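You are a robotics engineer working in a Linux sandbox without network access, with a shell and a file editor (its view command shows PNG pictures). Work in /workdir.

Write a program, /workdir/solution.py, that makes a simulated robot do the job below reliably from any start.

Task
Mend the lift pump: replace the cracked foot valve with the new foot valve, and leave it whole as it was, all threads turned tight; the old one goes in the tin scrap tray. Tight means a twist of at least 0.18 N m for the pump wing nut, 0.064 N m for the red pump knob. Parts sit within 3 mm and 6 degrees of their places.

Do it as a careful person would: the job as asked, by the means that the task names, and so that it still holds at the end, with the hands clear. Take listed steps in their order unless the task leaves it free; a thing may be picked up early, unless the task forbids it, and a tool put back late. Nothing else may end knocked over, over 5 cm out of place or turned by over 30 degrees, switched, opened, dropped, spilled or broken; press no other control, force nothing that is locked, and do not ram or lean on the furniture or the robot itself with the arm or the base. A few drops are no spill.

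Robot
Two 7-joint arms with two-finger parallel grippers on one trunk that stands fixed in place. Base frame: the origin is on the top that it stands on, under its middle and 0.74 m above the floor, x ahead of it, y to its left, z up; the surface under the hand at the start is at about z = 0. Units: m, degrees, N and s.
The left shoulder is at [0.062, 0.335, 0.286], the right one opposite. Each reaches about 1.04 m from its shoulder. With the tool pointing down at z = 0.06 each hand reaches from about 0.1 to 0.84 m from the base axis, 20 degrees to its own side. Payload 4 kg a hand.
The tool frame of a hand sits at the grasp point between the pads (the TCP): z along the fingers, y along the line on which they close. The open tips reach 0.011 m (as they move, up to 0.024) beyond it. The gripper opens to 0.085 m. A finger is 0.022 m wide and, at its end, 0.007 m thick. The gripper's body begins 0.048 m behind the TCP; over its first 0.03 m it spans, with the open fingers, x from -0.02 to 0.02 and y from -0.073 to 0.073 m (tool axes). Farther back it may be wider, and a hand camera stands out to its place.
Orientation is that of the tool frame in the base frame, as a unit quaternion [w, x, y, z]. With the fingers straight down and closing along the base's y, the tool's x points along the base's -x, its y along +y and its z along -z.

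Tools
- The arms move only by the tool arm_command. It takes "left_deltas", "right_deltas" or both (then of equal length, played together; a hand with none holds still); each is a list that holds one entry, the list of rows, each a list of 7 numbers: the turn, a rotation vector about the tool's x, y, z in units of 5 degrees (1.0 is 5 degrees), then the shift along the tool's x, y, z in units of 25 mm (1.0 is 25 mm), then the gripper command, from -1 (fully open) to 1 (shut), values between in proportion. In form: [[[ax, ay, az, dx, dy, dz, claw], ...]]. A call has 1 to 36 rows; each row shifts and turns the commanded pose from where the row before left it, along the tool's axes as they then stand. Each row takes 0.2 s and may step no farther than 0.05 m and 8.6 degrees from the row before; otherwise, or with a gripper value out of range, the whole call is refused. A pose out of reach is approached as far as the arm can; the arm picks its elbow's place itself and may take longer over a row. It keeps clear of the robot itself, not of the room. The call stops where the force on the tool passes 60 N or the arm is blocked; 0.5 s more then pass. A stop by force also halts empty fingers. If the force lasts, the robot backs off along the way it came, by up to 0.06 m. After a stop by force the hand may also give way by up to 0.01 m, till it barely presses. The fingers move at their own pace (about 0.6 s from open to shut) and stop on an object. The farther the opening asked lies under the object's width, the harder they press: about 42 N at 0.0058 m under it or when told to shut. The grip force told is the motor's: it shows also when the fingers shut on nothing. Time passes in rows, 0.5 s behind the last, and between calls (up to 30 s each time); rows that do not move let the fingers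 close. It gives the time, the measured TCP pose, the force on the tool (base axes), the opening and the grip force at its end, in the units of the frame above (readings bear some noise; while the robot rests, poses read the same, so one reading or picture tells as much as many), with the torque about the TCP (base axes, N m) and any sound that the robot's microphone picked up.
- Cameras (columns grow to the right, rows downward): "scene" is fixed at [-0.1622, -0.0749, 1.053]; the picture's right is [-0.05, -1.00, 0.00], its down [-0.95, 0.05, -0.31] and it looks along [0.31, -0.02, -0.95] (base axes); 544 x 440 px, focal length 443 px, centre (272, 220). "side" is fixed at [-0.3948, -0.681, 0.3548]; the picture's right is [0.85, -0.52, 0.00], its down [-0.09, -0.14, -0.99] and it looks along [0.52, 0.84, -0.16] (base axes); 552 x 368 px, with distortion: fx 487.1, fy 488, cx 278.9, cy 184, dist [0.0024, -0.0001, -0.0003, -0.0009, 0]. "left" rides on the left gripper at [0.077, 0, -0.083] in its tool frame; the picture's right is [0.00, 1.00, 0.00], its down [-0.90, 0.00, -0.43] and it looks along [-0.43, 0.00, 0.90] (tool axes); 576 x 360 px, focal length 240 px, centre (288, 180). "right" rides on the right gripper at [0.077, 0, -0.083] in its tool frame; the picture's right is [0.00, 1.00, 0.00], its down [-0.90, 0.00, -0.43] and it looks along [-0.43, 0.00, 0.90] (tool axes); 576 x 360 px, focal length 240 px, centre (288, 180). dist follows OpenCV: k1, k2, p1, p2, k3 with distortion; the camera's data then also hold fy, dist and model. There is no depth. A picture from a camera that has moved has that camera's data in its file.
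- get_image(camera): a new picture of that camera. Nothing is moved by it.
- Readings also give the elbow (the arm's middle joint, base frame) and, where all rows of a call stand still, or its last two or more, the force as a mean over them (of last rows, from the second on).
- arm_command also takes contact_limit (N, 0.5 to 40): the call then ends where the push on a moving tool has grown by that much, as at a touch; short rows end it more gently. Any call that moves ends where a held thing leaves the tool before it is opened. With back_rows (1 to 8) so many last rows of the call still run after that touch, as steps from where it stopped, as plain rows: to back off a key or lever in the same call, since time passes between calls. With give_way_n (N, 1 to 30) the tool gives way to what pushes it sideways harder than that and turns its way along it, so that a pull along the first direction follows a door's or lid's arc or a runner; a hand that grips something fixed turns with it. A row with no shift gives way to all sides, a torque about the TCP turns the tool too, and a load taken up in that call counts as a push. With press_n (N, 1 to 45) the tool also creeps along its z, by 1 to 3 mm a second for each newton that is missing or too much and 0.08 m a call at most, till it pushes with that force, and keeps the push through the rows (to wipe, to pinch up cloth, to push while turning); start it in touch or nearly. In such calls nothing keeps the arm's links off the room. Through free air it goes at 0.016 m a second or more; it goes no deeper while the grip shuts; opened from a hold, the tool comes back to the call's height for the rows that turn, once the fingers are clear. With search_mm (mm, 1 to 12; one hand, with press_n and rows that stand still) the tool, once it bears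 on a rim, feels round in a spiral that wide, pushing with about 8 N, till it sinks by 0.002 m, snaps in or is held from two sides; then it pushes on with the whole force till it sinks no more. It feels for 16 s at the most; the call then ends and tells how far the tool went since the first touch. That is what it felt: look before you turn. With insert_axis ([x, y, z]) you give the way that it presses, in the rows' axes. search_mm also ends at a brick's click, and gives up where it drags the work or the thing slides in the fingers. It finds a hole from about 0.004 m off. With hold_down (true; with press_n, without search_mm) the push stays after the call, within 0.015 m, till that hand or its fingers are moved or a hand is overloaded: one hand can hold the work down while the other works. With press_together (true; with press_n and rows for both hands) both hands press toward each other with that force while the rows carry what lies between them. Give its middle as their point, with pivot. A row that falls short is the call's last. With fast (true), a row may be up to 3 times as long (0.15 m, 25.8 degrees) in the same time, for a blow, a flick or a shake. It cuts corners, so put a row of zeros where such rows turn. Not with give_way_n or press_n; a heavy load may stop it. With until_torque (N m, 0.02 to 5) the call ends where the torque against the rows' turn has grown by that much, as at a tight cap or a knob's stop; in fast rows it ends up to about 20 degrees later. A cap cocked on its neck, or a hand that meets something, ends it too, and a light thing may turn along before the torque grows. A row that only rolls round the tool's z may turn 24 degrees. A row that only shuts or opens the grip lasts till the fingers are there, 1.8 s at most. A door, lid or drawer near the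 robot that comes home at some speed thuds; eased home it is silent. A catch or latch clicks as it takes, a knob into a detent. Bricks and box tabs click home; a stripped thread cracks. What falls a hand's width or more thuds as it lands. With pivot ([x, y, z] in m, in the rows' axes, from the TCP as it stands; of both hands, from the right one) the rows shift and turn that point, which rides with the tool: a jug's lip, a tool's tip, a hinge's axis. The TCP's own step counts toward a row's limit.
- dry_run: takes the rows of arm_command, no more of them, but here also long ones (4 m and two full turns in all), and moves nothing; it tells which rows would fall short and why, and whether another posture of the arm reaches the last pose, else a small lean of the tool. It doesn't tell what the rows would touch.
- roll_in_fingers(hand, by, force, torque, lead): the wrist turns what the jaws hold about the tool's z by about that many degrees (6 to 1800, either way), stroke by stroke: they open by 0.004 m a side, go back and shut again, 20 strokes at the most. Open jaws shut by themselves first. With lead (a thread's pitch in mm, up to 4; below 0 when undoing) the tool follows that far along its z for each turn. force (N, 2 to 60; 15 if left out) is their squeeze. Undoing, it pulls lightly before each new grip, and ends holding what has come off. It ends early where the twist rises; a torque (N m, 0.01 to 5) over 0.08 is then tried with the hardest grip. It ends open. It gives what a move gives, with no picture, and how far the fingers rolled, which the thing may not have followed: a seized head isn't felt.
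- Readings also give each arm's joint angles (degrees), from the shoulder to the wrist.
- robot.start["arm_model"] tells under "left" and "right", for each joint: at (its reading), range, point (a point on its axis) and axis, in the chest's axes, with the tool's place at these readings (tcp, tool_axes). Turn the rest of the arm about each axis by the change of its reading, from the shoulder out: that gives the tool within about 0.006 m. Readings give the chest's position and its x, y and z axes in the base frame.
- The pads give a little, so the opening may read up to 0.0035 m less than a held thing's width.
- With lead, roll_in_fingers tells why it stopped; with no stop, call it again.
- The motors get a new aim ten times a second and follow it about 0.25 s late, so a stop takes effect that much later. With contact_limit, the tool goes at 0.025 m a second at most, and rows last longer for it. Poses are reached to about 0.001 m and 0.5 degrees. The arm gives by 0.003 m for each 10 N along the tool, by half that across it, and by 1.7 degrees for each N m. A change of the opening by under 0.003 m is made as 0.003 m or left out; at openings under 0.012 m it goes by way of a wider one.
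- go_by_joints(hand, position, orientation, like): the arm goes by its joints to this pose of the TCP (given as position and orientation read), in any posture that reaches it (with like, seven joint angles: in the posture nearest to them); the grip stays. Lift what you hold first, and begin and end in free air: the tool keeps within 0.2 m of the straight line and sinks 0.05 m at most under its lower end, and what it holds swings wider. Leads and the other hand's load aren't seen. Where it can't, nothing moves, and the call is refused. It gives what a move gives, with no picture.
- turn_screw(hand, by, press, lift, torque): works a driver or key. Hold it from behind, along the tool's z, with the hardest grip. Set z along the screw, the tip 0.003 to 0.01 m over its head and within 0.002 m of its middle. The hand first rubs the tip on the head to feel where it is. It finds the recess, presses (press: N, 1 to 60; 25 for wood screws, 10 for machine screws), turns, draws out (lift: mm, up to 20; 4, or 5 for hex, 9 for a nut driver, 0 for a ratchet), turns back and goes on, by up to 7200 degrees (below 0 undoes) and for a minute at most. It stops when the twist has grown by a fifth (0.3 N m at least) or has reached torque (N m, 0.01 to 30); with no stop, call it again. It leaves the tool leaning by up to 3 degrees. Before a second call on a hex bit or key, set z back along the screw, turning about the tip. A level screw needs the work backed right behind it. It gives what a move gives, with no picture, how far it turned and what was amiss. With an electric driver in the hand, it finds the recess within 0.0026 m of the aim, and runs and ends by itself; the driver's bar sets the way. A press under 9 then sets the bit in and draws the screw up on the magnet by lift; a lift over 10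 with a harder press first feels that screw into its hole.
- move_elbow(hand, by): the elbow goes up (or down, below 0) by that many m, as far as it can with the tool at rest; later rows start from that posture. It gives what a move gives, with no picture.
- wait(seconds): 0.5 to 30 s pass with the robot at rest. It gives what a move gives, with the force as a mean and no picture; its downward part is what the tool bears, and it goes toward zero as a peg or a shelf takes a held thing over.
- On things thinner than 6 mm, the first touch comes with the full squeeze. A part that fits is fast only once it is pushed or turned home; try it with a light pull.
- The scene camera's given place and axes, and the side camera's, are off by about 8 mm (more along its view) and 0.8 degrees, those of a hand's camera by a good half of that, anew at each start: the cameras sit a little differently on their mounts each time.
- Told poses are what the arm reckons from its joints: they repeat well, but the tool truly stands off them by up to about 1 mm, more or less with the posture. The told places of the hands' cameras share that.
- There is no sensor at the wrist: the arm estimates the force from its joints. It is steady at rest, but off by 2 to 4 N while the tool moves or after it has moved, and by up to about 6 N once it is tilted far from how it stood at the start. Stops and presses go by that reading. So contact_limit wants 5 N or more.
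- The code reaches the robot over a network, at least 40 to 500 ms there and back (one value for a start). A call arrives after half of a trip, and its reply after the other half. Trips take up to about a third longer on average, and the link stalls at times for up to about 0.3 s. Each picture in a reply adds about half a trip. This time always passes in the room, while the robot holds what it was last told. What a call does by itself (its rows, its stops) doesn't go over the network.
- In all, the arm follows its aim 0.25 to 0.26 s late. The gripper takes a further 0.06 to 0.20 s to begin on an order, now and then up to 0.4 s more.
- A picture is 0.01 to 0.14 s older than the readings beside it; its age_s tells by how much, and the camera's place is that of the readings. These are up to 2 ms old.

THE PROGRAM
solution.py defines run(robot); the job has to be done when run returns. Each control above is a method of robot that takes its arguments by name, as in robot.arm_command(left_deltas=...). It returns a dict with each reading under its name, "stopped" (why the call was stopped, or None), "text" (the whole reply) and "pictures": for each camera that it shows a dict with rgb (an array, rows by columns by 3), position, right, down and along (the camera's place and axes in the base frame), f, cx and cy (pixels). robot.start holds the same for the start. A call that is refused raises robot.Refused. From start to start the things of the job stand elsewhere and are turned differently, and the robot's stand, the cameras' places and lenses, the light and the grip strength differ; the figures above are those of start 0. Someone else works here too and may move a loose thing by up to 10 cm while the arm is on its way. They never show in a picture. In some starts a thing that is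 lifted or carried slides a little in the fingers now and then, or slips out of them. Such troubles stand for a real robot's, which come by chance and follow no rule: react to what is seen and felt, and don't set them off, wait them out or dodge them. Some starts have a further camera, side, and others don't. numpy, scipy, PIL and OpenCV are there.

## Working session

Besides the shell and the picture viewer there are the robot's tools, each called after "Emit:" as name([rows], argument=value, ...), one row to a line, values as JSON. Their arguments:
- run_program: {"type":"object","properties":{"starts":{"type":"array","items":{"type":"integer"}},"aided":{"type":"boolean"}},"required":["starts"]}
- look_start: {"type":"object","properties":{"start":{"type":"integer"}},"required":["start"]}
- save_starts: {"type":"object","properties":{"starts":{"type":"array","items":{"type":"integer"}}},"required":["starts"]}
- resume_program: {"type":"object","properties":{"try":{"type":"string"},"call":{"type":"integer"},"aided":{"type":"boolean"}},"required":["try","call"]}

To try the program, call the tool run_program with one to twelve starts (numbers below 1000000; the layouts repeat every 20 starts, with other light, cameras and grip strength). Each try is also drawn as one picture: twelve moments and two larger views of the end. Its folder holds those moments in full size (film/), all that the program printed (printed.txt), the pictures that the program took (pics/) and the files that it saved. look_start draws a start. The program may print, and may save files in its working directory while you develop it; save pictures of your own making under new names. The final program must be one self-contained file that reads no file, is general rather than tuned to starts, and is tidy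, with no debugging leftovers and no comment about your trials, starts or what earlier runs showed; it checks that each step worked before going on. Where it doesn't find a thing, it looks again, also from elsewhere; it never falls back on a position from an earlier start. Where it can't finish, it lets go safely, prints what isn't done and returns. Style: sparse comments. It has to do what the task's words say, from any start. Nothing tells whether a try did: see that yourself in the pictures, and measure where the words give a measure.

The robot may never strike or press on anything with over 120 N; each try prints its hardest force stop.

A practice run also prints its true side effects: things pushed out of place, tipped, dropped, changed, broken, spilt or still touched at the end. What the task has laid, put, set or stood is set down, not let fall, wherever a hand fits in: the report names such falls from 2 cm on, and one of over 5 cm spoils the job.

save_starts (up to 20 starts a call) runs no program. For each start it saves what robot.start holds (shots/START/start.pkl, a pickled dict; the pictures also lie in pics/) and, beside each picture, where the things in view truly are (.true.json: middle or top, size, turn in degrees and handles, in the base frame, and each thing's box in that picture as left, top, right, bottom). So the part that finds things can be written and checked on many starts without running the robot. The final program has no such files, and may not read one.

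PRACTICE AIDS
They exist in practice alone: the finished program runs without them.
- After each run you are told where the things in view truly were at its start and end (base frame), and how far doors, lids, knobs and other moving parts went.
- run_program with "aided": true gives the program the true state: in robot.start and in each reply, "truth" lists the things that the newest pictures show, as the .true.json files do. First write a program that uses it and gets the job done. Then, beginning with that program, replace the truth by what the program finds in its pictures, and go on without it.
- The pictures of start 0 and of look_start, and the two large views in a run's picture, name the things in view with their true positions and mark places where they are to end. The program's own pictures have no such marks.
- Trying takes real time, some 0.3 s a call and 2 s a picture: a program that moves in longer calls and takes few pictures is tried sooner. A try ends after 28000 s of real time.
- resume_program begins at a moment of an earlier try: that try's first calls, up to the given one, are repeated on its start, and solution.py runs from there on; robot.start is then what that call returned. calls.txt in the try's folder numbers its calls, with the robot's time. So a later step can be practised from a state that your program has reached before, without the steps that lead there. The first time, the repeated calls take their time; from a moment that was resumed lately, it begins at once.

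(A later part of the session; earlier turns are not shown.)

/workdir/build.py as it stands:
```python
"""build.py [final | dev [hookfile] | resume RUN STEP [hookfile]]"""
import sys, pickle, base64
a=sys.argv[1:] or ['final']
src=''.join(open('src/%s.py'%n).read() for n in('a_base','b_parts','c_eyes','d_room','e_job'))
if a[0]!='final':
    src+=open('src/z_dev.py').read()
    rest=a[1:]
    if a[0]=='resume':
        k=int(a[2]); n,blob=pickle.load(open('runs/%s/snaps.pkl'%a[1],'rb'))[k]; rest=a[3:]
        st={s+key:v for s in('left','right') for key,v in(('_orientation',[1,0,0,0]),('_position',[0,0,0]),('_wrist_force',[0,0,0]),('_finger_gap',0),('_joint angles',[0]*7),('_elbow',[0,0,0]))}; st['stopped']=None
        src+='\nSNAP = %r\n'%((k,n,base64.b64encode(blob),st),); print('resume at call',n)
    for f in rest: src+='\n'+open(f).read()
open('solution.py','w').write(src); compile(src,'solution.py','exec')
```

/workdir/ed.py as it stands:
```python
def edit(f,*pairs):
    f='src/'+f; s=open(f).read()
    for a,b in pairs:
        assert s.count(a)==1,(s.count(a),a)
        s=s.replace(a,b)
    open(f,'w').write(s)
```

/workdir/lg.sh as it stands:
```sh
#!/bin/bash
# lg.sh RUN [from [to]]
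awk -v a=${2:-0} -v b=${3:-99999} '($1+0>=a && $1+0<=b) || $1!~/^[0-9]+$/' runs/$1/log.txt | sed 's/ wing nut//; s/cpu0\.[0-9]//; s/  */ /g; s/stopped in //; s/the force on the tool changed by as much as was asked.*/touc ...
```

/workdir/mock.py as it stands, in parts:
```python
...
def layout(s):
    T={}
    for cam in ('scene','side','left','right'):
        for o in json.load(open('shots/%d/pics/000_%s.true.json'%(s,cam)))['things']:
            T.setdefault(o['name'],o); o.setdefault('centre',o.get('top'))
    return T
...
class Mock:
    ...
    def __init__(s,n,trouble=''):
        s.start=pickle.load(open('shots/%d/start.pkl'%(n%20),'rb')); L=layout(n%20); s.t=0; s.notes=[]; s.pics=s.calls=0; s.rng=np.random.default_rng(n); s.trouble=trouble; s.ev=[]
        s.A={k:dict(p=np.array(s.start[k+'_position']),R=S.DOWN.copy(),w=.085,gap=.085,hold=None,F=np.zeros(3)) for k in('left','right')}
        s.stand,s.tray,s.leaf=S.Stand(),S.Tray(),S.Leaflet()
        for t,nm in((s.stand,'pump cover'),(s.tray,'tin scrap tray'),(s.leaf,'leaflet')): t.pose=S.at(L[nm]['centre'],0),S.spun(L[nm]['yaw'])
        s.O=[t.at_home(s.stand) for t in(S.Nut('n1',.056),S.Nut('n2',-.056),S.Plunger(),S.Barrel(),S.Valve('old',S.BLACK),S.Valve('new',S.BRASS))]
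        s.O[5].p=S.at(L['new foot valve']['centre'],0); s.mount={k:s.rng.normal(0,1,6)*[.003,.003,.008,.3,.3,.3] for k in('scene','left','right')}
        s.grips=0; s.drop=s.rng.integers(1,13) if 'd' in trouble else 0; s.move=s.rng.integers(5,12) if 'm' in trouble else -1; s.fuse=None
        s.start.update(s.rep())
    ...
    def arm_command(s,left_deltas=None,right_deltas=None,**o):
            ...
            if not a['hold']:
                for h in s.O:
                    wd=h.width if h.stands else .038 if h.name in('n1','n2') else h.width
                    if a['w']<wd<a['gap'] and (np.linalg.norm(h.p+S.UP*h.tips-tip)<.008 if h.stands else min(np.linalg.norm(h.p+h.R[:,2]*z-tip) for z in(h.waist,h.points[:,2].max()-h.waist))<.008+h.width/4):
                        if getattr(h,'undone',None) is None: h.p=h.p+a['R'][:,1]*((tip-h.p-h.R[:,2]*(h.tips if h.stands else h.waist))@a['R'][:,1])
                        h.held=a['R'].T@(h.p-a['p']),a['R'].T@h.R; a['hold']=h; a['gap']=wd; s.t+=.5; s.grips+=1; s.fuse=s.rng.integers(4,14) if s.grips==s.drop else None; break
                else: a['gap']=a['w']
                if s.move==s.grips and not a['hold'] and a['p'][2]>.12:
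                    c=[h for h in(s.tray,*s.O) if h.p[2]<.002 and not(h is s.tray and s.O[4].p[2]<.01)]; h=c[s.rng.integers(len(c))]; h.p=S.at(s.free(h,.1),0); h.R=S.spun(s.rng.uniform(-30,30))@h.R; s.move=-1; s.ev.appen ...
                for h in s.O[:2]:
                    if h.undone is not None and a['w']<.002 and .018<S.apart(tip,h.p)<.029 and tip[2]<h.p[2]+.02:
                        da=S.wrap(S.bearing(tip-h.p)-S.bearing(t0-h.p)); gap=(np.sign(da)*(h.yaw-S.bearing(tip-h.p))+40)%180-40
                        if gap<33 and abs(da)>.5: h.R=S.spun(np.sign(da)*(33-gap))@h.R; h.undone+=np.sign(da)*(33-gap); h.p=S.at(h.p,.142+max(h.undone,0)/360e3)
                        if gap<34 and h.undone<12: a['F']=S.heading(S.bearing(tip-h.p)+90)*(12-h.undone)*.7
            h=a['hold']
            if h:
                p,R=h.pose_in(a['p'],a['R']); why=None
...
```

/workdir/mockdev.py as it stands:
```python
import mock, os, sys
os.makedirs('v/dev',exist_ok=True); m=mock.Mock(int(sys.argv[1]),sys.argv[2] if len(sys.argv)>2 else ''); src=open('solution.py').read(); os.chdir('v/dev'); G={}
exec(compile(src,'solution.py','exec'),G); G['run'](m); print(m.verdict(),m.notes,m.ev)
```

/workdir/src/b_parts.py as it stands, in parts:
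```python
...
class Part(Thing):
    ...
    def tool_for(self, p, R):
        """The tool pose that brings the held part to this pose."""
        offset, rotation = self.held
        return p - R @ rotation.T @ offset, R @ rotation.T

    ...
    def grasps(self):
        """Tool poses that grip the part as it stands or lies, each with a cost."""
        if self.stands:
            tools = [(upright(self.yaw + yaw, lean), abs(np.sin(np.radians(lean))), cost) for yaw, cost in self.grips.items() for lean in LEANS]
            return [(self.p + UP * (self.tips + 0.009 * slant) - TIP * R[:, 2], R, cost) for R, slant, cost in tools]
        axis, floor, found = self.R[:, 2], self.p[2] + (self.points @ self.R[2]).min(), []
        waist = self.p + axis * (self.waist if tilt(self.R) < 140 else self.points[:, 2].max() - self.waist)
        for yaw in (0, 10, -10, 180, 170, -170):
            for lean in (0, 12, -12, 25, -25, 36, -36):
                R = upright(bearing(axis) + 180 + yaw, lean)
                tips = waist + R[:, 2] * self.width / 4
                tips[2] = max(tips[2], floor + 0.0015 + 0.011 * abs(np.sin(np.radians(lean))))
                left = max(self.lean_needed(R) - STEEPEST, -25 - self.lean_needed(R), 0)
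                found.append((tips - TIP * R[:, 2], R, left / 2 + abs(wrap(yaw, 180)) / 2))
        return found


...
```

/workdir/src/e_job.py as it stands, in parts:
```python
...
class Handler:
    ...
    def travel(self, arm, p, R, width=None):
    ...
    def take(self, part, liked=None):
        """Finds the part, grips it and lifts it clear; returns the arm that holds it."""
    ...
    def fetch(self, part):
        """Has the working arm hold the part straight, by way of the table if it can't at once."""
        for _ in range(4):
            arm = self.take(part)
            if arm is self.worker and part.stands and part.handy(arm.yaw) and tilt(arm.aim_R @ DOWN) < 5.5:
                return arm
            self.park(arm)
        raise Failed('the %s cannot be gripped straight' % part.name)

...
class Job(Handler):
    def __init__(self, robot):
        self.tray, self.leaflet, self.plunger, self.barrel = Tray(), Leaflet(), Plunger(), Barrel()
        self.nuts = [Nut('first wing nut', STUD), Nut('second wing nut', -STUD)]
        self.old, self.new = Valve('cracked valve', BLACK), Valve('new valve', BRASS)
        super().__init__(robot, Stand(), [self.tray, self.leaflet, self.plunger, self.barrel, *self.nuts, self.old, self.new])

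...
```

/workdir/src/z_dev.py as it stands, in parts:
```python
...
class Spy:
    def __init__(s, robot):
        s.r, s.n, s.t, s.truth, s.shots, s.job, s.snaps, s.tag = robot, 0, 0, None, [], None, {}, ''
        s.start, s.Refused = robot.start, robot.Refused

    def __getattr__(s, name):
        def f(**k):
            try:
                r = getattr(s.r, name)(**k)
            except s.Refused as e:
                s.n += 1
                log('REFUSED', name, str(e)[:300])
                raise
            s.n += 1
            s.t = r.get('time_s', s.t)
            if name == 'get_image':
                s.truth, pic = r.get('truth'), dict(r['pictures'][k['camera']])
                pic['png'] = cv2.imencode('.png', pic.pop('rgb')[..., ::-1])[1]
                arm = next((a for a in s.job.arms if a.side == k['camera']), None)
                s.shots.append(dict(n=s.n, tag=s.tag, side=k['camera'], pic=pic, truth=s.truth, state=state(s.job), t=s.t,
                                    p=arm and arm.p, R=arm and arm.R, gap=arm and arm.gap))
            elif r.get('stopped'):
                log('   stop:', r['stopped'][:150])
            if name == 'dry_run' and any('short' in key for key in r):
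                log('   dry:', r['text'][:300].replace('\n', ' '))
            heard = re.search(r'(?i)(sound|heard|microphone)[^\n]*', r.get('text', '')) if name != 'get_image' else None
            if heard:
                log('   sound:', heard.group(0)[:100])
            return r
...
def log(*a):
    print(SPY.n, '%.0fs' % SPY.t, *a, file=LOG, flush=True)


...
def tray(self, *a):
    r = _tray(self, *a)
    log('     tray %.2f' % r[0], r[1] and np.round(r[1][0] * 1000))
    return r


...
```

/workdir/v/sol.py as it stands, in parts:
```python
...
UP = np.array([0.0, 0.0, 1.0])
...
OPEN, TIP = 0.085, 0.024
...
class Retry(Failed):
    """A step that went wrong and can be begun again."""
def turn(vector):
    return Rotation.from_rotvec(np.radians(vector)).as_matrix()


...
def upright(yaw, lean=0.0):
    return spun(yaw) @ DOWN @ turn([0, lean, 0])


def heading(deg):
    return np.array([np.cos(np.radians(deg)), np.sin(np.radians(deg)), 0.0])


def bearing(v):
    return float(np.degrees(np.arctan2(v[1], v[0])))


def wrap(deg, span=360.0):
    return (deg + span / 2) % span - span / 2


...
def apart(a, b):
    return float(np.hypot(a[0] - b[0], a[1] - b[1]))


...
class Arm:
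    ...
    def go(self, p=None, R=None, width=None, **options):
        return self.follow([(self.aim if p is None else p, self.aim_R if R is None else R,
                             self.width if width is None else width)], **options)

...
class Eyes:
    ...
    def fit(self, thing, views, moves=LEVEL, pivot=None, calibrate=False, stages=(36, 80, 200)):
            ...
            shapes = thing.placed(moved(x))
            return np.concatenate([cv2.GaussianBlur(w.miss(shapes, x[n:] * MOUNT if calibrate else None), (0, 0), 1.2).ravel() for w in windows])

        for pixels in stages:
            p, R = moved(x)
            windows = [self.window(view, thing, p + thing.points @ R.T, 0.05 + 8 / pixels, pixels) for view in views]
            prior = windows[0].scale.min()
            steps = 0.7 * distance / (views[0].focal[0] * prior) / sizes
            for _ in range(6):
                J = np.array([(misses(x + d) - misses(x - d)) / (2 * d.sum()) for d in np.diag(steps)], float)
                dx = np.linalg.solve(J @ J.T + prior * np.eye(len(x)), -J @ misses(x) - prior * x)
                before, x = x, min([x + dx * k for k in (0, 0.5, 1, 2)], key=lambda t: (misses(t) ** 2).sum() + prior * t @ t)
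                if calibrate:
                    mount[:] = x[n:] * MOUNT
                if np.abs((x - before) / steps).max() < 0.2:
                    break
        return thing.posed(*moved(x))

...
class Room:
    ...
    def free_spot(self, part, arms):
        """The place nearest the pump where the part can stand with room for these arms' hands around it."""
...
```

```bash
cd /workdir; export OMP_NUM_THREADS=1 OPENBLAS_NUM_THREADS=1; python3 mock.py "[2,6,8,12,13,19,21,25,31,38,40,56,58]" d | cut -c1-260;  python3 mock.py "range(100,140)" sm | grep -v "OK.*s  \[.moved [a-z0-9 ]*.\] $" | grep -v "s   $" | cut -c1-300
```

```text
2 OK t413 p38 c211 g11 10s  ['drop old 112'] the cracked valve slipped out | 
6 OK t517 p54 c273 g14 14s  ['drop new 180'] the new valve slipped out | 
8 OK t560 p57 c287 g14 15s  ['drop new 112'] the new valve slipped out | 
12 OK t529 p51 c271 g13 17s  ['drop plunger 89'] the plunger slipped out | 
13 OK t540 p51 c271 g13 16s  ['drop barrel 89'] the barrel slipped out | 
21 ['n1', 'n2', 'plunger', 'barrel', 'new', 'n1 loose', 'n2 loose'] t222 p23 c119 g6 7s  ['drop new 112'] the new valve slipped out | Stopped, as no hand gets there. 
19 OK t588 p59 c297 g14 19s ['hit l body t265'] ['drop plunger 89'] the plunger slipped out | 
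25 OK t537 p53 c273 g13 12s  ['drop new 112'] the new valve slipped out | 
31 OK t584 p57 c295 g14 13s  ['drop new 180'] the new valve slipped out | 
38 OK t459 p45 c237 g12 11s  ['drop n2 117'] the second wing nut slipped out | 
40 ['n2', 'n2 loose'] t560 p63 c300 g14 15s  ['drop n2 89'] the second wing nut slipped out | Stopped, as the second wing nut cannot be gripped straight. 
58 ['n1', 'n2', 'new', 'n1 loose', 'n2 loose', 'old'] t143 p12 c71 g2 5s  ['drop n2 89'] the second wing nut slipped out | Stopped, as no hand gets there. 
56 OK t562 p57 c287 g14 14s  ['drop new 112'] the new valve slipped out | 
100 OK t385 p35 c196 g10 8s ['hit l scrap tray t176'] ['moved barrel'] 
104 ['n2 loose'] t334 p33 c174 g10 7s                       ~~~~~~~~~~~~~~~~~~~~~~^^^^^^^^^^^^^^^^^^^^^ |   File "/workdir/mock.py", line 104, in arm_command |     c=[h for h in(s.tray,*s.O) if h.p[2]<.002 and not(h is s.tray and s.O[4].p[2]<.01)]; h=c[s.rng.integers(len(c))]; h.p=S.at(s.free(h,.1),
109 ['n2 loose'] t342 p36 c186 g11 8s ['hit r scrap tray t175']                      ~~~~~~~~~~~~~~~~~~~~~~^^^^^^^^^^^^^^^^^^^^^ |   File "/workdir/mock.py", line 104, in arm_command |     c=[h for h in(s.tray,*s.O) if h.p[2]<.002 and not(h is s.tray and s.O[4].p[2]<.01)]; h=c[s.rng.integers(len(c))
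111 OK t410 p37 c206 g11 8s ['hit r scrap tray t180']  
110 OK t443 p47 c243 g12 13s ['rammed n2 t348'] ['moved plunger'] the second wing nut does not take the thread | 
112 OK t428 p42 c217 g11 9s ['hit r scrap tray t179'] ['moved n2'] 
113 OK t466 p45 c230 g11 10s ['hit r scrap tray t181'] ['moved n2'] 
114 OK t443 p44 c236 g13 9s ['hit r scrap tray t175'] ['moved barrel'] the barrel is not in its place | 
115 ['n1', 'n2', 'plunger', 'barrel', 'new', 'n1 loose', 'n2 loose'] t285 p31 c138 g5 7s  ['moved new'] Stopped, as the new valve is nowhere to be seen. 
116 OK t521 p50 c259 g12 11s ['hit r scrap tray t177', 'rammed plunger t293'] ['moved n2'] the cover does not go home | the plunger did not come up: the arm falls short | 
118 ['n2 loose'] t362 p38 c196 g11 8s ['rammed plunger t240']  the cover does not go home | the plunger did not come up: the arm falls short |                     ~~~~~~~~~~~~~~~~~~~~~~^^^^^^^^^^^^^^^^^^^^^ |   File "/workdir/mock.py", line 104, in arm_command |     c=[h for h in(s.tray,*s.O) if h.p
121 OK t396 p35 c196 g10 8s ['hit r scrap tray t180'] ['moved barrel'] 
124 OK t408 p39 c204 g10 9s ['rammed plunger t134', 'hit r scrap tray t179'] ['moved n2'] 
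129 OK t451 p46 c244 g13 10s ['rammed plunger t273']  the barrel does not go home | the cover does not go home | the plunger did not come up: the arm falls short | 
130 ['n1', 'n2', 'plunger', 'barrel', 'n1 loose', 'n2 loose'] t320 p40 c162 g6 11s  ['moved barrel'] Stopped, as the barrel is nowhere to be seen. 
133 OK t466 p45 c230 g11 11s ['hit r scrap tray t181'] ['moved n1'] 
135 ['n2 loose'] t371 p36 c189 g11 8s                       ~~~~~~~~~~~~~~~~~~~~~~^^^^^^^^^^^^^^^^^^^^^ |   File "/workdir/mock.py", line 104, in arm_command |     c=[h for h in(s.tray,*s.O) if h.p[2]<.002 and not(h is s.tray and s.O[4].p[2]<.01)]; h=c[s.rng.integers(len(c))]; h.p=S.at(s.free(h,.1),
138 OK t399 p39 c203 g10 10s ['hit r scrap tray t174'] ['moved n2'] 
```

```bash
cd /workdir; sed -i 's/; h=c\[s.rng.integers(len(c))\]; h.p=S.at(s.free(h,.1),0)/ or [s.leaf]; h=c[s.rng.integers(len(c))]; h.p=S.at(s.free(h,.1),0)/; s/s.ev.append(.moved .+h.name)/s.ev.append("moved "+h.name+str(np.round((h.p-s.stand.p)@s.stand.R,2)))/' mock.py; export OMP_NUM_THREADS=1 OPENBLAS_NUM_THREADS=1; python3 mock.py "[115,130]" sm | cut -c1-260; python3 build.py dev; python3 mockdev.py 40 d | tail -3 | cut -c1-200; grep -a "study\|grip\|release\|examine" v/dev/log.txt | tail -22 | cut -c1-110
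```

```text
115 ['n1', 'n2', 'plunger', 'barrel', 'new', 'n1 loose', 'n2 loose'] t285 p31 c138 g5 9s  ['moved new[ 0.32 -0.22  0.  ]'] Stopped, as the new valve is nowhere to be seen. 
130 ['n1', 'n2', 'plunger', 'barrel', 'n1 loose', 'n2 loose'] t320 p40 c162 g6 11s  ['moved barrel[0.21 0.68 0.  ]'] Stopped, as the barrel is nowhere to be seen. 
Trying again: the second wing nut slipped out
Stopped, as the second wing nut cannot be gripped straight. Not done: tighten the second wing nut; take the hand away.
['n2', 'n2 loose'] [] ['drop n2 89']
252 411s examine -> 1.0 second wing nut [ 622.9 -485.3   11.8] y62 t117 | r g56.0 F[0 0 0] cpu0.0
255 416s grip ->  second wing nut [ 622.9 -485.3   11.8] y62 t117 | r g38.0 F[0 0 0] cpu0.0
261 425s check_grip ->  second wing nut [ 622.8 -485.2   44.9] y75 t40 | r g38.0 F[0 0 0] cpu0.0
265 429s release ->  second wing nut [ 622.7 -485.2    0. ] y75 t0 | r g56.0 F[0 0 0] cpu0.0
279 449s study -> 1.0 second wing nut [ 622.7 -485.2   11.8] y75 t117 | r g85.0 F[0 0 0] cpu0.9
282 453s examine -> 1.0 second wing nut [ 622.7 -485.2   11.8] y75 t117 | r g56.0 F[0 0 0] cpu0.0
285 458s grip ->  second wing nut [ 622.7 -485.2   11.8] y75 t117 | r g38.0 F[0 0 0] cpu0.0
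291 467s check_grip ->  second wing nut [ 622.8 -485.2   44.9] y75 t40 | r g38.0 F[0 0 0] cpu0.0
295 471s release ->  second wing nut [ 622.7 -485.2    0. ] y75 t0 | r g56.0 F[0 0 0] cpu0.0
309 491s study -> 1.0 second wing nut [ 622.7 -485.2   11.8] y75 t117 | r g85.0 F[0 0 0] cpu0.9
312 494s examine -> 1.0 second wing nut [ 622.7 -485.2   11.8] y75 t117 | r g56.0 F[0 0 0] cpu0.0
315 499s grip ->  second wing nut [ 622.7 -485.2   11.8] y75 t117 | r g38.0 F[0 0 0] cpu0.0
321 508s check_grip ->  second wing nut [ 622.8 -485.2   44.9] y75 t40 | r g38.0 F[0 0 0] cpu0.0
325 513s release ->  second wing nut [ 622.7 -485.3    0. ] y75 t0 | r g56.0 F[0 0 0] cpu0.0
339 532s study -> 1.0 second wing nut [ 622.7 -485.2    0. ] y-106 t0 | r g85.0 F[0 0 0] cpu1.0
342 534s examine -> 1.0 second wing nut [ 622.7 -485.2    0. ] y-105 t0 | r g34.0 F[0 0 0] cpu0.0
345 539s grip ->  second wing nut [ 622.7 -485.2    0. ] y-105 t0 | r g14.7 F[0 0 0] cpu0.0
349 545s check_grip ->  second wing nut [330. -45.  30.] y-165 t0 | r g14.7 F[0 0 0] cpu0.0
353 550s release ->  second wing nut [330. -45.   0.] y-165 t0 | r g34.0 F[0 0 0] cpu0.0
354 550s examine -> 1.0 second wing nut [329.9 -44.9   0. ] y-165 t0 | r g34.0 F[0 0 0] cpu0.0
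354 550s start_thread RAISED Failed the second wing nut cannot be gripped straight
354 550s fasten RAISED Failed the second wing nut cannot be gripped straight
```

```bash
cd /workdir; python3 - <<'EOF'
from ed import edit
edit('b_parts.py',("left / 2 + abs(wrap(yaw, 180)) / 2))","left / 2 + max(left - 25, 0) + abs(wrap(yaw, 180)) / 2))"))
edit('e_job.py',("        for _ in range(4):\n            arm = self.take(part)","        for _ in range(6):\n            arm = self.take(part)"))
edit('z_dev.py',("""                arm = next((a for a in s.job.arms if a.side == k['camera']), None)
""","""                arm = next((a for a in s.job.arms if a.side == k['camera']), None)
                for o in s.truth or []:
                    if 'centre' in o and 'nut' not in o['name']:
                        old = s.last.get(o['name'])
                        if old and apart(old['centre'], o['centre']) > 0.006 and abs(old['centre'][2] - o['centre'][2]) < 0.03 and max(old['foot_top_z'][0], o['foot_top_z'][0]) < 0.002:
                            log('MOVED?', o['name'], old['centre'], old['yaw'], old['tilt'], o['centre'], o['yaw'], o['tilt'])
                        s.last[o['name']] = o
"""),("        s.start, s.Refused = robot.start, robot.Refused","        s.start, s.Refused, s.last = robot.start, robot.Refused, {}"))
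import mock
plan={1:'barrel',2:'plunger',4:'new valve',6:'first wing nut'}
T=[(mock.layout(s)['tin scrap tray']['centre'],plan.get(s)) for s in range(20)]
open('hook_topple.py','w').write('''
PLAN = %r
_check = Job.check_grip
def _cg(self, arm):
    part = arm.load
    name = min(PLAN, key=lambda x: apart(x[0], self.tray.p))[1]
    if part.name == name and not getattr(self, 'done', False):
        self.done = True
        if name == 'new valve':
            spot = self.room.free_spot(part, [arm])
            self.travel(arm, *part.tool_for(spot + UP * 0.03, part.R))
        lean, up = {'barrel': (36, 0.0), 'plunger': (25, 0.0)}.get(name, (80, 0.06))
        arm.go(arm.aim + UP * up)
        if lean > 50:
            out = heading(bearing(arm.aim - arm.shoulder))
            arm.go(R=turn(np.cross(out, UP) * 60) @ arm.aim_R)
        else:
            arm.go(R=arm.aim_R @ turn([0, lean, 0]))
        R0 = upright(arm.yaw)
        arm.load, part.held, part.seen = None, None, False
        arm.go(width=OPEN)
        arm.go(arm.aim + UP * 0.1)
        arm.go(R=R0)
        log('TOPPLED', name)
        raise Retry('test drop')
    return _check(self, arm)
Job.check_grip = _cg
''' % T)
EOF
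python3 build.py dev hook_topple.py; export OMP_NUM_THREADS=1 OPENBLAS_NUM_THREADS=1; for s in 1 2 4 6; do python3 mockdev.py $s | tail -3 | cut -c1-200; done
```

```text
Trying again: test drop
The pump is mended.
OK ['fell barrel t160'] []
Trying again: test drop
The pump is mended.
OK ['fell plunger t140'] []
Trying again: test drop
The pump is mended.
OK ['fell new t203'] []
Trying again: test drop
The pump is mended.
OK ['reach right t77', 'fell n1 t78'] []
```

Emit:
run_program(starts=[1,2,4,6,23,10], aided=true)

```text
start 1: the program ran to its end; ended at 218 s after 117 calls; force stops 0; side effects: none; picture: runs/030_start1/film.png
truly, at the start (base frame, m): new foot valve middle [0.295, -0.184, 0.011], turned 110.0 degrees; pump barrel middle [0.19, 0.055, 0.075], turned -90.0 degrees; pump plunger middle [0.21, 0.055, 0.119], turned -90.0 degrees; white rod guide middle [0.21, 0.055, 0.123], turned -90.0 degrees; pump cover middle [0.21, 0.055, 0.142], turned -90.0 degrees; pump wing nut middle [0.21, 0.111, 0.153], turned -90.0 degrees; pump wing nut middle [0.21, -0.001, 0.153], turned -90.0 degrees; red pump knob middle [0.21, 0.055, 0.195], turned -90.0 degrees; tin scrap tray top [0.182, 0.245, 0.004], turned -101.0 degrees; leaflet middle [0.532, 0.06, 0.133], turned -105.0 degrees; tin scrap tray middle [0.182, 0.245, 0.012], turned -101.0 degrees
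truly, at the end (base frame, m): new foot valve middle [0.295, -0.184, 0.011], turned 110.0 degrees; pump barrel middle [0.363, -0.151, 0.019], turned -152.0 degrees; pump plunger middle [0.361, 0.19, 0.067], turned -90.0 degrees; white rod guide middle [0.361, 0.191, 0.03], turned -90.0 degrees; pump cover middle [0.361, 0.191, 0.049], turned -90.0 degrees; pump wing nut middle [0.331, -0.035, 0.011], turned -61.0 degrees; pump wing nut middle [0.332, 0.054, 0.011], turned -61.0 degrees; red pump knob middle [0.361, 0.19, 0.143], turned -90.0 degrees; cracked foot valve middle [0.21, 0.055, 0.041], turned -90.0 degrees; tin scrap tray top [0.182, 0.245, 0.004], turned -101.0 degrees
Trying again: test drop
Stopped, as no hand gets there. Not done: take off the barrel; put the cracked valve in the tray; put in the new valve; put in the barrel; put on the plunger and cover; tighten the first wing nut; tighten the second wing nut; take the hand away.

start 2: the program ran to its end; ended at 451 s after 263 calls; force stops 0; side effects: none; picture: runs/030_start2/film.png
truly, at the start (base frame, m): new foot valve middle [0.287, -0.381, 0.011], turned 31.0 degrees; pump barrel middle [0.19, 0.005, 0.075], turned -90.0 degrees; pump plunger middle [0.21, 0.005, 0.119], turned -90.0 degrees; white rod guide middle [0.21, 0.005, 0.123], turned -90.0 degrees; pump cover middle [0.21, 0.005, 0.142], turned -90.0 degrees; pump wing nut middle [0.21, 0.061, 0.153], turned -90.0 degrees; pump wing nut middle [0.21, -0.051, 0.153], turned -90.0 degrees; red pump knob middle [0.21, 0.005, 0.195], turned -90.0 degrees; tin scrap tray top [0.115, 0.208, 0.004], turned -97.0 degrees; leaflet middle [0.529, -0.124, 0.133], turned -94.0 degrees
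truly, at the end (base frame, m): new foot valve middle [0.209, 0.005, 0.041], turned 121.0 degrees; pump barrel middle [0.191, 0.004, 0.075], turned -92.0 degrees; pump plunger middle [0.211, 0.005, 0.119], turned -92.0 degrees; white rod guide middle [0.21, 0.005, 0.123], turned -89.0 degrees; pump cover middle [0.21, 0.006, 0.142], turned -91.0 degrees; pump wing nut middle [0.21, 0.061, 0.153], turned -110.0 degrees; pump wing nut middle [0.21, -0.051, 0.153], turned -98.0 degrees; red pump knob middle [0.21, 0.007, 0.195], turned -92.0 degrees; cracked foot valve middle [0.119, 0.208, 0.015], turned 135.0 degrees; tin scrap tray top [0.115, 0.208, 0.004], turned -97.0 degrees; leaflet middle [0.529, -0.124, 0.133], turned -94.0 degrees
Trying again: test drop
The pump is mended.

start 4: the program ran to its end; ended at 551 s after 324 calls; force stops 0; side effects: none; picture: runs/030_start4/film.png
truly, at the start (base frame, m): new foot valve middle [0.261, -0.146, 0.011], turned 106.0 degrees; pump barrel middle [0.24, 0.105, 0.075], turned -90.0 degrees; pump plunger middle [0.26, 0.105, 0.119], turned -90.0 degrees; pump cover middle [0.26, 0.105, 0.142], turned -90.0 degrees; pump wing nut middle [0.26, 0.161, 0.153], turned -90.0 degrees; pump wing nut middle [0.26, 0.049, 0.153], turned -90.0 degrees; red pump knob middle [0.26, 0.105, 0.195], turned -90.0 degrees; tin scrap tray top [0.222, 0.343, 0.004], turned -75.0 degrees; leaflet middle [0.602, -0.002, 0.133], turned -75.0 degrees; tin scrap tray middle [0.222, 0.343, 0.012], turned -75.0 degrees
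truly, at the end (base frame, m): new foot valve middle [0.26, 0.104, 0.041], turned 148.0 degrees; pump barrel middle [0.241, 0.105, 0.075], turned -90.0 degrees; pump plunger middle [0.261, 0.104, 0.119], turned -90.0 degrees; white rod guide middle [0.26, 0.104, 0.123], turned -90.0 degrees; pump cover middle [0.26, 0.105, 0.142], turned -90.0 degrees; pump wing nut middle [0.26, 0.161, 0.153], turned -106.0 degrees; pump wing nut middle [0.26, 0.049, 0.153], turned -72.0 degrees; red pump knob middle [0.261, 0.104, 0.195], turned -90.0 degrees; cracked foot valve middle [0.228, 0.35, 0.015], turned -165.0 degrees; tin scrap tray top [0.222, 0.343, 0.004], turned -75.0 degrees
Trying again: test drop
The pump is mended.

start 6: the program ran to its end; ended at 830 s after 442 calls; force stops 0; side effects: none; picture: runs/030_start6/film.png
truly, at the start (base frame, m): new foot valve middle [0.073, -0.187, 0.011], turned 27.0 degrees; pump barrel middle [0.19, 0.055, 0.075], turned -90.0 degrees; pump plunger middle [0.21, 0.055, 0.119], turned -90.0 degrees; white rod guide middle [0.21, 0.055, 0.123], turned -90.0 degrees; pump cover middle [0.21, 0.055, 0.142], turned -90.0 degrees; pump wing nut middle [0.21, 0.111, 0.153], turned -90.0 degrees; pump wing nut middle [0.21, -0.001, 0.153], turned -90.0 degrees; red pump knob middle [0.21, 0.055, 0.195], turned -90.0 degrees; tin scrap tray top [0.315, 0.228, 0.004], turned -63.0 degrees; tin scrap tray middle [0.315, 0.228, 0.012], turned -63.0 degrees; leaflet middle [0.62, -0.005, 0.133], turned -89.0 degrees
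truly, at the end (base frame, m): new foot valve middle [0.21, 0.055, 0.041], turned -20.0 degrees; pump barrel middle [0.19, 0.054, 0.075], turned -91.0 degrees; pump plunger middle [0.211, 0.055, 0.119], turned -90.0 degrees; white rod guide middle [0.21, 0.054, 0.123], turned -90.0 degrees; pump cover middle [0.211, 0.056, 0.142], turned -90.0 degrees; pump wing nut middle [0.21, 0.111, 0.153], turned -92.0 degrees; pump wing nut middle [0.21, -0.001, 0.153], turned -70.0 degrees; red pump knob middle [0.211, 0.055, 0.195], turned -90.0 degrees; cracked foot valve middle [0.323, 0.233, 0.015], turned -120.0 degrees; tin scrap tray top [0.317, 0.229, 0.004], turned -63.0 degrees
Trying again: test drop
Trying again: the first wing nut did not come tight on the cover
Trying again: the first wing nut did not come tight on the cover
The pump is mended.

start 23: the program ran to its end; ended at 425 s after 245 calls; force stops 0; side effects: none; picture: runs/030_start23/film.png
truly, at the start (base frame, m): new foot valve middle [0.241, 0.221, 0.011], turned 2.0 degrees; pump barrel middle [0.455, 0.11, 0.075], turned -180.0 degrees; pump plunger middle [0.455, 0.09, 0.119], turned -180.0 degrees; pump cover middle [0.455, 0.09, 0.142], turned -180.0 degrees; pump wing nut middle [0.511, 0.09, 0.153], turned -180.0 degrees; pump wing nut middle [0.399, 0.09, 0.153], turned -180.0 degrees; red pump knob middle [0.455, 0.09, 0.195], turned -180.0 degrees; tin scrap tray top [0.675, 0.173, 0.004], turned -170.0 degrees; leaflet middle [0.525, -0.305, 0.133], turned -174.0 degrees
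truly, at the end (base frame, m): new foot valve middle [0.454, 0.09, 0.041], turned -12.0 degrees; pump barrel middle [0.455, 0.11, 0.075], turned 179.0 degrees; pump plunger middle [0.455, 0.09, 0.119], turned 180.0 degrees; pump cover middle [0.454, 0.09, 0.142], turned 180.0 degrees; pump wing nut middle [0.511, 0.09, 0.153], turned -96.0 degrees; pump wing nut middle [0.399, 0.09, 0.153], turned 150.0 degrees; red pump knob middle [0.455, 0.09, 0.195], turned 180.0 degrees; cracked foot valve middle [0.681, 0.167, 0.015], turned 180.0 degrees; tin scrap tray top [0.675, 0.173, 0.004], turned -170.0 degrees
The pump is mended.

start 10: the program ran to its end; ended at 499 s after 263 calls; force stops 0; side effects: none; picture: runs/030_start10/film.png
truly, at the start (base frame, m): new foot valve middle [0.328, -0.032, 0.011], turned 100.0 degrees; pump barrel middle [0.355, 0.11, 0.075], turned -180.0 degrees; pump plunger middle [0.355, 0.09, 0.119], turned 180.0 degrees; white rod guide middle [0.355, 0.09, 0.123], turned 180.0 degrees; pump cover middle [0.355, 0.09, 0.142], turned -180.0 degrees; pump wing nut middle [0.411, 0.09, 0.153], turned -180.0 degrees; pump wing nut middle [0.299, 0.09, 0.153], turned -180.0 degrees; red pump knob middle [0.355, 0.09, 0.195], turned 180.0 degrees; tin scrap tray top [0.563, 0.173, 0.004], turned -161.0 degrees; leaflet middle [0.409, -0.248, 0.133], turned -170.0 degrees
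truly, at the end (base frame, m): new foot valve middle [0.355, 0.089, 0.041], turned 101.0 degrees; pump barrel middle [0.355, 0.109, 0.075], turned 179.0 degrees; pump plunger middle [0.355, 0.089, 0.119], turned -180.0 degrees; white rod guide middle [0.355, 0.089, 0.123], turned -180.0 degrees; pump cover middle [0.354, 0.089, 0.142], turned -180.0 degrees; pump wing nut middle [0.411, 0.09, 0.153], turned 173.0 degrees; pump wing nut middle [0.299, 0.09, 0.153], turned -179.0 degrees; red pump knob middle [0.355, 0.089, 0.195], turned -180.0 degrees; cracked foot valve middle [0.563, 0.164, 0.015], turned 165.0 degrees; tin scrap tray top [0.563, 0.173, 0.004], turned -161.0 degrees; leaflet middle [0.409, -0.248, 0.133], turned -170.0 degrees
Trying again: the first wing nut does not take the thread
The pump is mended.
```

```bash
cd /workdir; export OMP_NUM_THREADS=1 OPENBLAS_NUM_THREADS=1; python3 ev.py 030_start{1,2,4,6,23,10}; grep -a "MOVED\|sound\|REFUSED\|dry:" runs/030_*/log.txt | cut -c9-190; for s in 1 2 4 6 23 10; do echo $s $(grep -a "   pump\|scrap tray\|leaflet" runs/030_start$s/log.txt | grep -a ERR | head -3 | sed 's/.*ERR//; s/(true.*//'); done
```

```text
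check_grip barrel pump             n 5 min 0.86 (0304:228) med 0.88 xy rms 0.9 max 1.6 yaw rms 1.8 max 2.5
check_grip barrel table            n 5 min 0.88 (03023:88) med 0.91 xy rms 0.7 max 1.3 yaw rms 1.3 max 2.3
check_grip cracked valve table     n 5 min 0.73 (03023:103) med 0.77 xy rms 1.6 max 2.4 yaw rms 0.0 max 0.0
check_grip new valve pump          n 5 min 0.61 (0304:213) med 0.83 xy rms 1.3 max 2.2 yaw rms 0.0 max 0.0
check_grip new valve table         n 4 min 0.59 (0304:166) med 0.79 xy rms 1.4 max 2.2 yaw rms 0.0 max 0.0
check_grip nut pump                n14 min 0.74 (0306:373) med 0.86 xy rms 1.1 max 1.8 yaw rms 1.9 max 4.2
check_grip nut table               n16 min 0.50 (03010:187) med 0.89 xy rms 1.0 max 1.8 yaw rms 5.1 max 19.2
check_grip plunger pump            n 5 min 0.82 (03023:162) med 0.85 xy rms 1.1 max 1.2 yaw rms 0.4 max 0.7
check_grip plunger table           n 6 min 0.78 (0304:75) med 0.89 xy rms 1.3 max 1.8 yaw rms 0.3 max 0.6
examine barrel pump                n11 min 0.65 (03010:86) med 0.77 xy rms 0.9 max 1.5 yaw rms 0.8 max 1.7
examine barrel table               n10 min 0.91 (03010:98) med 0.93 xy rms 0.8 max 1.3 yaw rms 0.8 max 1.5
examine cracked valve pump         n 5 min 0.70 (03010:101) med 0.79 xy rms 1.4 max 1.9 yaw rms 0.0 max 0.0
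examine new valve pump             n 5 min 0.59 (03023:137) med 0.84 xy rms 1.3 max 1.8 yaw rms 0.0 max 0.0
examine new valve table            n13 min 0.59 (03023:122) med 0.87 xy rms 0.9 max 1.7 yaw rms 0.0 max 0.0
examine nut pump                   n28 min 0.00 (0306:283) med 0.87 xy rms 0.9 max 1.5 yaw rms 7.2 max 35.3
examine nut table                  n30 min 0.83 (03010:230) med 0.90 xy rms 1.1 max 3.0 yaw rms 0.5 max 1.3
examine plunger pump               n11 min 0.84 (0304:68) med 0.88 xy rms 1.1 max 1.8 yaw rms 0.6 max 1.5
examine plunger table              n12 min 0.74 (0304:236) med 0.94 xy rms 1.3 max 2.3 yaw rms 0.2 max 0.4
_start10/log.txt:3 6s    dry: left hand would fall short: row 9, 10, 11, 12, 13, 14, 15, 16, 17, 18, 19, 20, 21, 22, 23, 24, 25 (row 9: joint 6, 7 at its end (1 is at the shoulder); 
_start4/log.txt:123 210s    sound: heard: thud
_start4/log.txt:131 220s MOVED? new foot valve [0.261, -0.146, 0.011] 106.0 0 [0.279, -0.033, 0.012] 111.0 112
_start6/log.txt:38 87s    sound: heard: thud
1 [1.6 0.4 0. ] dy0.0 [ 5.2 0.5 -0. ] dy1.0 [0.4 1.7 0. ] dy0.6
2 [0.7 0.5 0. ] dy0.2 [ 2.9 -3.3 -0. ] dy-3.0 [1.7 1.8 0. ] dy0.4
4 [ 1.1 -0.3 -0. ] dy0.5 [ 0.3 -0.2 0. ] dy5.0 [0.4 1.7 0. ] dy1.0
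6 [ 0.7 -0. 0. ] dy0.2 [2. 2.7 0. ] dy3.0
23 [-0.4 0.8 -0. ] dy0.1 [ 2.7 -0.2 0. ] dy0.0
10 [-0.5 -0.3 0. ] dy0.3 [-7.6 -3.8 -0. ] dy1.0 [ 0.4 -2.4 0. ] dy-0.0
```

```bash
cd /workdir; ./lg.sh 030_start1 88 | grep -v match; for s in 2 4 6; do echo; n=$(grep -a TOPPLED runs/030_start$s/log.txt | cut -d' ' -f1); W=130 ./lg.sh 030_start$s $n $((n+60)) | grep  "study\|stand_up\|grip \|RAISED" | head -8; done
```

```text
94 185s TOPPLED barrel
97 189s recover | r g85.1 F[-1 1 2] 
109 204s study 1.0 barrel [ 402.4 -182.6 23.8] y5 t91 ERR [11.3 4.9 21.7] dy-22.7 (true y-152 t90) | r g85.1 F[0 2 2] cpu2.2
109 204s hunt barrel [ 402.4 -182.6 23.8] y5 t91 ERR [11.3 4.9 21.7] dy-22.7 (true y-152 t90) | r g85.1 F[0 2 2] cpu2.5
112 210s recover | r g85.1 F[-1 1 2] 
115 215s recover | r g85.1 F[-1 2 2] 

98 179s study 1.0 plunger [401.3 167.7 -0. ] y-76 t0 ERR [ 0.3 -0.3 -0. ] dy0.2 (true y-76 t0) | r g85.3 F[ 2 0 -1] cpu2.3
104 190s grip plunger [401.6 167.5 -0. ] y-76 t0 ERR [ 0.6 -0.5 -0. ] dy0.0 (true y-76 t0) | r g37.6 F[2 1 0] 
108 192s check_grip plunger [359.8 155.9 29.1] y-60 t1 ERR [ 0.6 -0. -0.9] dy0.0 (true y-60 t0) | r g37.6 F[ 3 -1 -4] 
119 207s grip barrel [210.3 5.1 30. ] y-90 t0 ERR [0.8 0.1 0. ] dy0.1 (true y-90 t0) | r g50.0 F[ 1 -1 2] 
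123 211s check_grip barrel [ 330.8 -190.8 28.9] y-139 t1 ERR [ 1.3 0.1 -1.4] dy0.6 (true y-140 t1) | r g50.0 F[ 2 2 -2] 
134 226s grip cracked valve [211.9 5.4 30. ] y-90 t0 ERR [ 1.9 0.4 -0. ] dy0.2 (true y-90 t0) | r g18.1 F[2 0 3] 
138 231s check_grip cracked valve [119.4 204.1 102.8] y135 t0 ERR [ 2.4 0.1 -0.2] dy-0.2 (true y135 t1) | r g18.1 F[ 0 -1 0] 

141 233s study 1.0 new valve [286.9 -25.6 13.9] y-32 t105 ERR [ 1.1 -0.8 -1.1] dy36.6 (true y111 t112) | r g85.1 F[-1 1 2] cpu1.1
160 270s grip new valve [287.5 -24.1 13.9] y-35 t105 ERR [ 1.3 1.1 -1.1] dy33.6 (true y111 t112) | l g18.1 F[ 0 -1 3] 
166 285s check_grip new valve [608.4 534. 41.5] y117 t4 ERR [ 2.2 0.2 -1.5] dy-47.6 (true y-15 t11) | l g18.1 F[ 2 -2 0] 
184 313s study 1.0 new valve [605.5 532. -0. ] y-100 t0 ERR [ 0.5 -1. -0. ] dy-86.3 (true y-14 t0) | l g84.7 F[1 0 0] cpu1.0
184 313s stand_up new valve [605.5 532. -0. ] y-100 t0 ERR [ 0.5 -1. -0. ] dy-86.3 (true y-14 t0) | l g84.7 F[1 0 0] cpu1.4

55 110s study 1.0 first [378.5 136.5 10.8] y143 t121 ERR [ 1.2 1. -1.9] dy-0.1 (true y-37 t117) | r g85.1 F[0 1 1] cpu1.1
74 148s grip first [374.9 133.8 10.8] y144 t121 ERR [-2.5 -1.6 -1.9] dy0.9 (true y-37 t117) | l g38.1 F[ 1 -2 1] 
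80 161s check_grip first [607. 532.5 41.9] y110 t20 ERR [ 1.5 0.8 -2.8] dy0.1 (true y-70 t15) | l g38.1 F[ 0 -4 -1] 
98 192s study 1.0 first [605.1 530.6 0. ] y-68 t0 ERR [ 0.1 -1.4 0. ] dy-0.1 (true y-68 t0) | l g85.1 F[ 2 0 -1] 
98 192s stand_up first [605.1 530.6 0. ] y-68 t0 ERR [ 0.1 -1.4 0. ] dy-0.1 (true y-68 t0) | l g85.1 F[ 2 0 -1] cpu1.3
```

```bash
cd /workdir; W=135 ./lg.sh 030_start6 236 375 | grep -v "match\|release\|row 1 (.*): touch\|^[0-9]* [0-9]*s grip" | sed 's/| [lr] //' | head -48
```

```text
241 422s examine 1.0 first [605.6 531.3 0. ] y-67 t0 ERR [ 0.6 -0.7 0. ] dy0.6 (true y-68 t0) g33.7 F[ 2 -2 -1] 
248 435s check_grip first [328.9 -20.9 30.1] y-139 t0 ERR [-1.1 -0.8 -0.9] dy-3.9 (true y-135 t0) g14.8 F[ 0 -2 -2] 
250 438s lower -0.0012 first [330. -20.3 -1.2] y-135 t0 ERR [ -0. -0.3 -32.2] dy-0.1 (true y-135 t0) g14.8 F[0 0 0] 
253 440s examine 1.0 first [331.7 -20.9 0. ] y-131 t0 ERR [-0.3 -1.9 0. ] dy-0.3 (true y-131 t0) g34.0 F[ 1 -2 -2] 
260 456s examine 1.0 first [331.9 -19.1 0. ] y-131 t0 ERR [-0.1 -0.1 0. ] dy-0.3 (true y-131 t0) g34.0 F[1 0 1] 
267 465s check_grip first [210.9 -0.7 171.9] y-70 t0 ERR [ 0.9 0.3 -0.1] dy0.3 (true y-70 t0) g14.8 F[1 1 0] 
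269 468s lower -0.0008 first [209.8 -0.5 147.2] y-70 t0 ERR [ -0.2 0.5 -24.8] dy0.2 (true y-70 t0) g14.8 F[1 1 0] 
269 468s insert 1.0 first [209.8 -0.5 147.2] y-70 t0 ERR [ -0.2 0.5 -24.8] dy0.2 (true y-70 t0) g14.8 F[1 1 0] 
272 472s pull 0.0 first [210.4 -0.6 147.4] y-140 t0 ERR [ 0.4 0.4 -24.6] dy-69.9 (true y-70 t0) g14.8 F[ 1 2 -6] 
275 475s examine 1.0 first [209.9 -1.2 148. ] y-134 t0 ERR [-0.1 -0.2 0. ] dy-0.3 (true y-134 t0) g33.7 F[0 1 0] 
275 475s start_thread first [209.9 -1.2 148. ] y-134 t0 ERR [-0.1 -0.2 0. ] dy-0.3 (true y-134 t0) g33.7 F[0 1 0] 
277 479s finger first [209.9 -1.2 148. ] y-134 t0 ERR [-0.1 -0.2 0. ] dy-0.3 (true y-134 t0) g0.0 F[0 1 0] 
280 511s stop: row 10 (right): touch
283 513s examine 0.0 first [210.9 -1. 142.8] y-146 t0 ERR [ 0.9 -0. -0.2] dy-14.3 (true y-132 t0) g0.0 F[1 2 0] 
287 518s finger first [210.9 -1. 142.8] y-146 t0 ERR [ 0.9 -0. -0.2] dy-14.3 (true y-132 t0) g0.0 F[0 1 0] 
293 540s examine 1.0 first [210.5 -1.2 147.8] y-139 t0 ERR [ 0.5 -0.2 -0.2] dy0.2 (true y-139 t0) g34.0 F[0 1 0] 
298 549s pull 1.0 first [210.6 -1.3 152.2] y-48 t0 ERR [ 0.7 -0.2 4.2] dy-88.8 (true y-139 t0) g14.8 F[ 0 1 -1] 
302 554s check_grip first [330.9 -20.7 29.6] y-135 t0 ERR [ 0.9 0.3 -0.4] dy-0.2 (true y-135 t0) g14.8 F[ 1 2 -1] 
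304 556s lower -0.0005 first [330.2 -20. -0.5] y-135 t0 ERR [ 0.2 1. -30.5] dy-0.1 (true y-135 t0) g14.8 F[0 0 2] 
307 558s examine 1.0 first [330.5 -20.2 0. ] y-135 t0 ERR [ 0.5 -0.2 0. ] dy-0.4 (true y-135 t0) g34.0 F[0 0 0] 
307 558s fasten RAISED Retry the first did not come tight on the cover
310 563s recover g45.9 F[1 0 0] 
313 565s examine 1.0 first [330.5 -20.1 0. ] y-135 t0 ERR [ 0.5 -0.1 0. ] dy-0.3 (true y-135 t0) g34.0 F[0 1 0] 
320 574s check_grip first [211.2 -0.8 171.9] y-69 t0 ERR [ 0.1 0.2 -0.1] dy-0.4 (true y-69 t0) g14.8 F[0 1 0] 
322 576s lower 0.0002 first [210.1 -0.9 148.2] y-70 t0 ERR [ -1. 0.1 -23.8] dy-1.0 (true y-69 t0) g14.8 F[0 2 1] 
322 576s insert 1.0 first [210.1 -0.9 148.2] y-70 t0 ERR [ -1. 0.1 -23.8] dy-1.0 (true y-69 t0) g14.8 F[0 2 1] 
325 581s pull 0.0 first [210. -0.8 147.9] y-140 t0 ERR [ -0.9 0.2 -24.1] dy-71.2 (true y-69 t0) g14.8 F[-2 1 1] 
328 583s examine 1.0 first [210.5 -1. 148. ] y-140 t0 ERR [ 0.5 -0. 0. ] dy-0.3 (true y-140 t0) g34.0 F[0 1 0] 
328 583s start_thread first [210.5 -1. 148. ] y-140 t0 ERR [ 0.5 -0. 0. ] dy-0.3 (true y-140 t0) g34.0 F[0 1 0] 
330 587s finger first [210.5 -1. 148. ] y-140 t0 ERR [ 0.5 -0. 0. ] dy-0.3 (true y-140 t0) g0.0 F[1 1 0] 
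333 619s stop: row 10 (right): touch
336 621s examine 0.0 first [210.9 -1. 142.8] y-152 t0 ERR [ 0.9 -0. -0.2] dy-35.3 (true y-117 t0) g0.0 F[1 1 0] 
340 626s finger first [210.9 -1. 142.8] y-152 t0 ERR [ 0.9 -0. -0.2] dy-35.3 (true y-117 t0) g0.0 F[0 0 0] 
346 647s examine 1.0 first [210.7 -0.9 147.8] y-139 t0 ERR [ 0.7 0.1 -0.2] dy-0.5 (true y-139 t0) g34.0 F[-1 1 0] 
351 657s pull 1.0 first [211.9 -1. 152.4] y-48 t0 ERR [ 1.9 -0. 4.4] dy-88.9 (true y-139 t0) g14.8 F[ 1 1 -1] 
355 662s check_grip first [330.5 -20.3 28.9] y-135 t0 ERR [ 0.5 0.6 -0.1] dy0.0 (true y-135 t0) g14.8 F[0 0 0] 
357 664s lower -0.0002 first [ 3.309e+02 -1.980e+01 -2.000e-01] y-135 t0 ERR [ 0.9 1.1 -29.2] dy0.2 (true y-135 t0) g14.8 F[0 1 1] 
360 667s examine 1.0 first [331.3 -20. -0. ] y-135 t0 ERR [ 0.3 -0. 0. ] dy-0.1 (true y-135 t0) g34.0 F[ 0 0 -1] 
360 667s fasten RAISED Retry the first did not come tight on the cover
363 671s recover g45.9 F[ 0 1 -1] 
366 673s examine 1.0 first [330.8 -20.6 0. ] y-135 t0 ERR [-0.2 -0.6 0. ] dy0.1 (true y-135 t0) g34.0 F[1 1 0] 
373 682s check_grip first [210.6 -0.5 171.8] y-68 t0 ERR [-0.4 -0.4 -0.2] dy2.5 (true y-70 t0) g14.8 F[0 1 0] 
375 685s lower 0.0001 first [210.3 -1.5 148.1] y-70 t0 ERR [ -0.7 -1.6 -23.9] dy0.1 (true y-70 t0) g14.8 F[1 1 1] 
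375 685s insert 1.0 first [210.3 -1.5 148.1] y-70 t0 ERR [ -0.7 -1.6 -23.9] dy0.1 (true y-70 t0) g14.8 F[1 1 1] 
```

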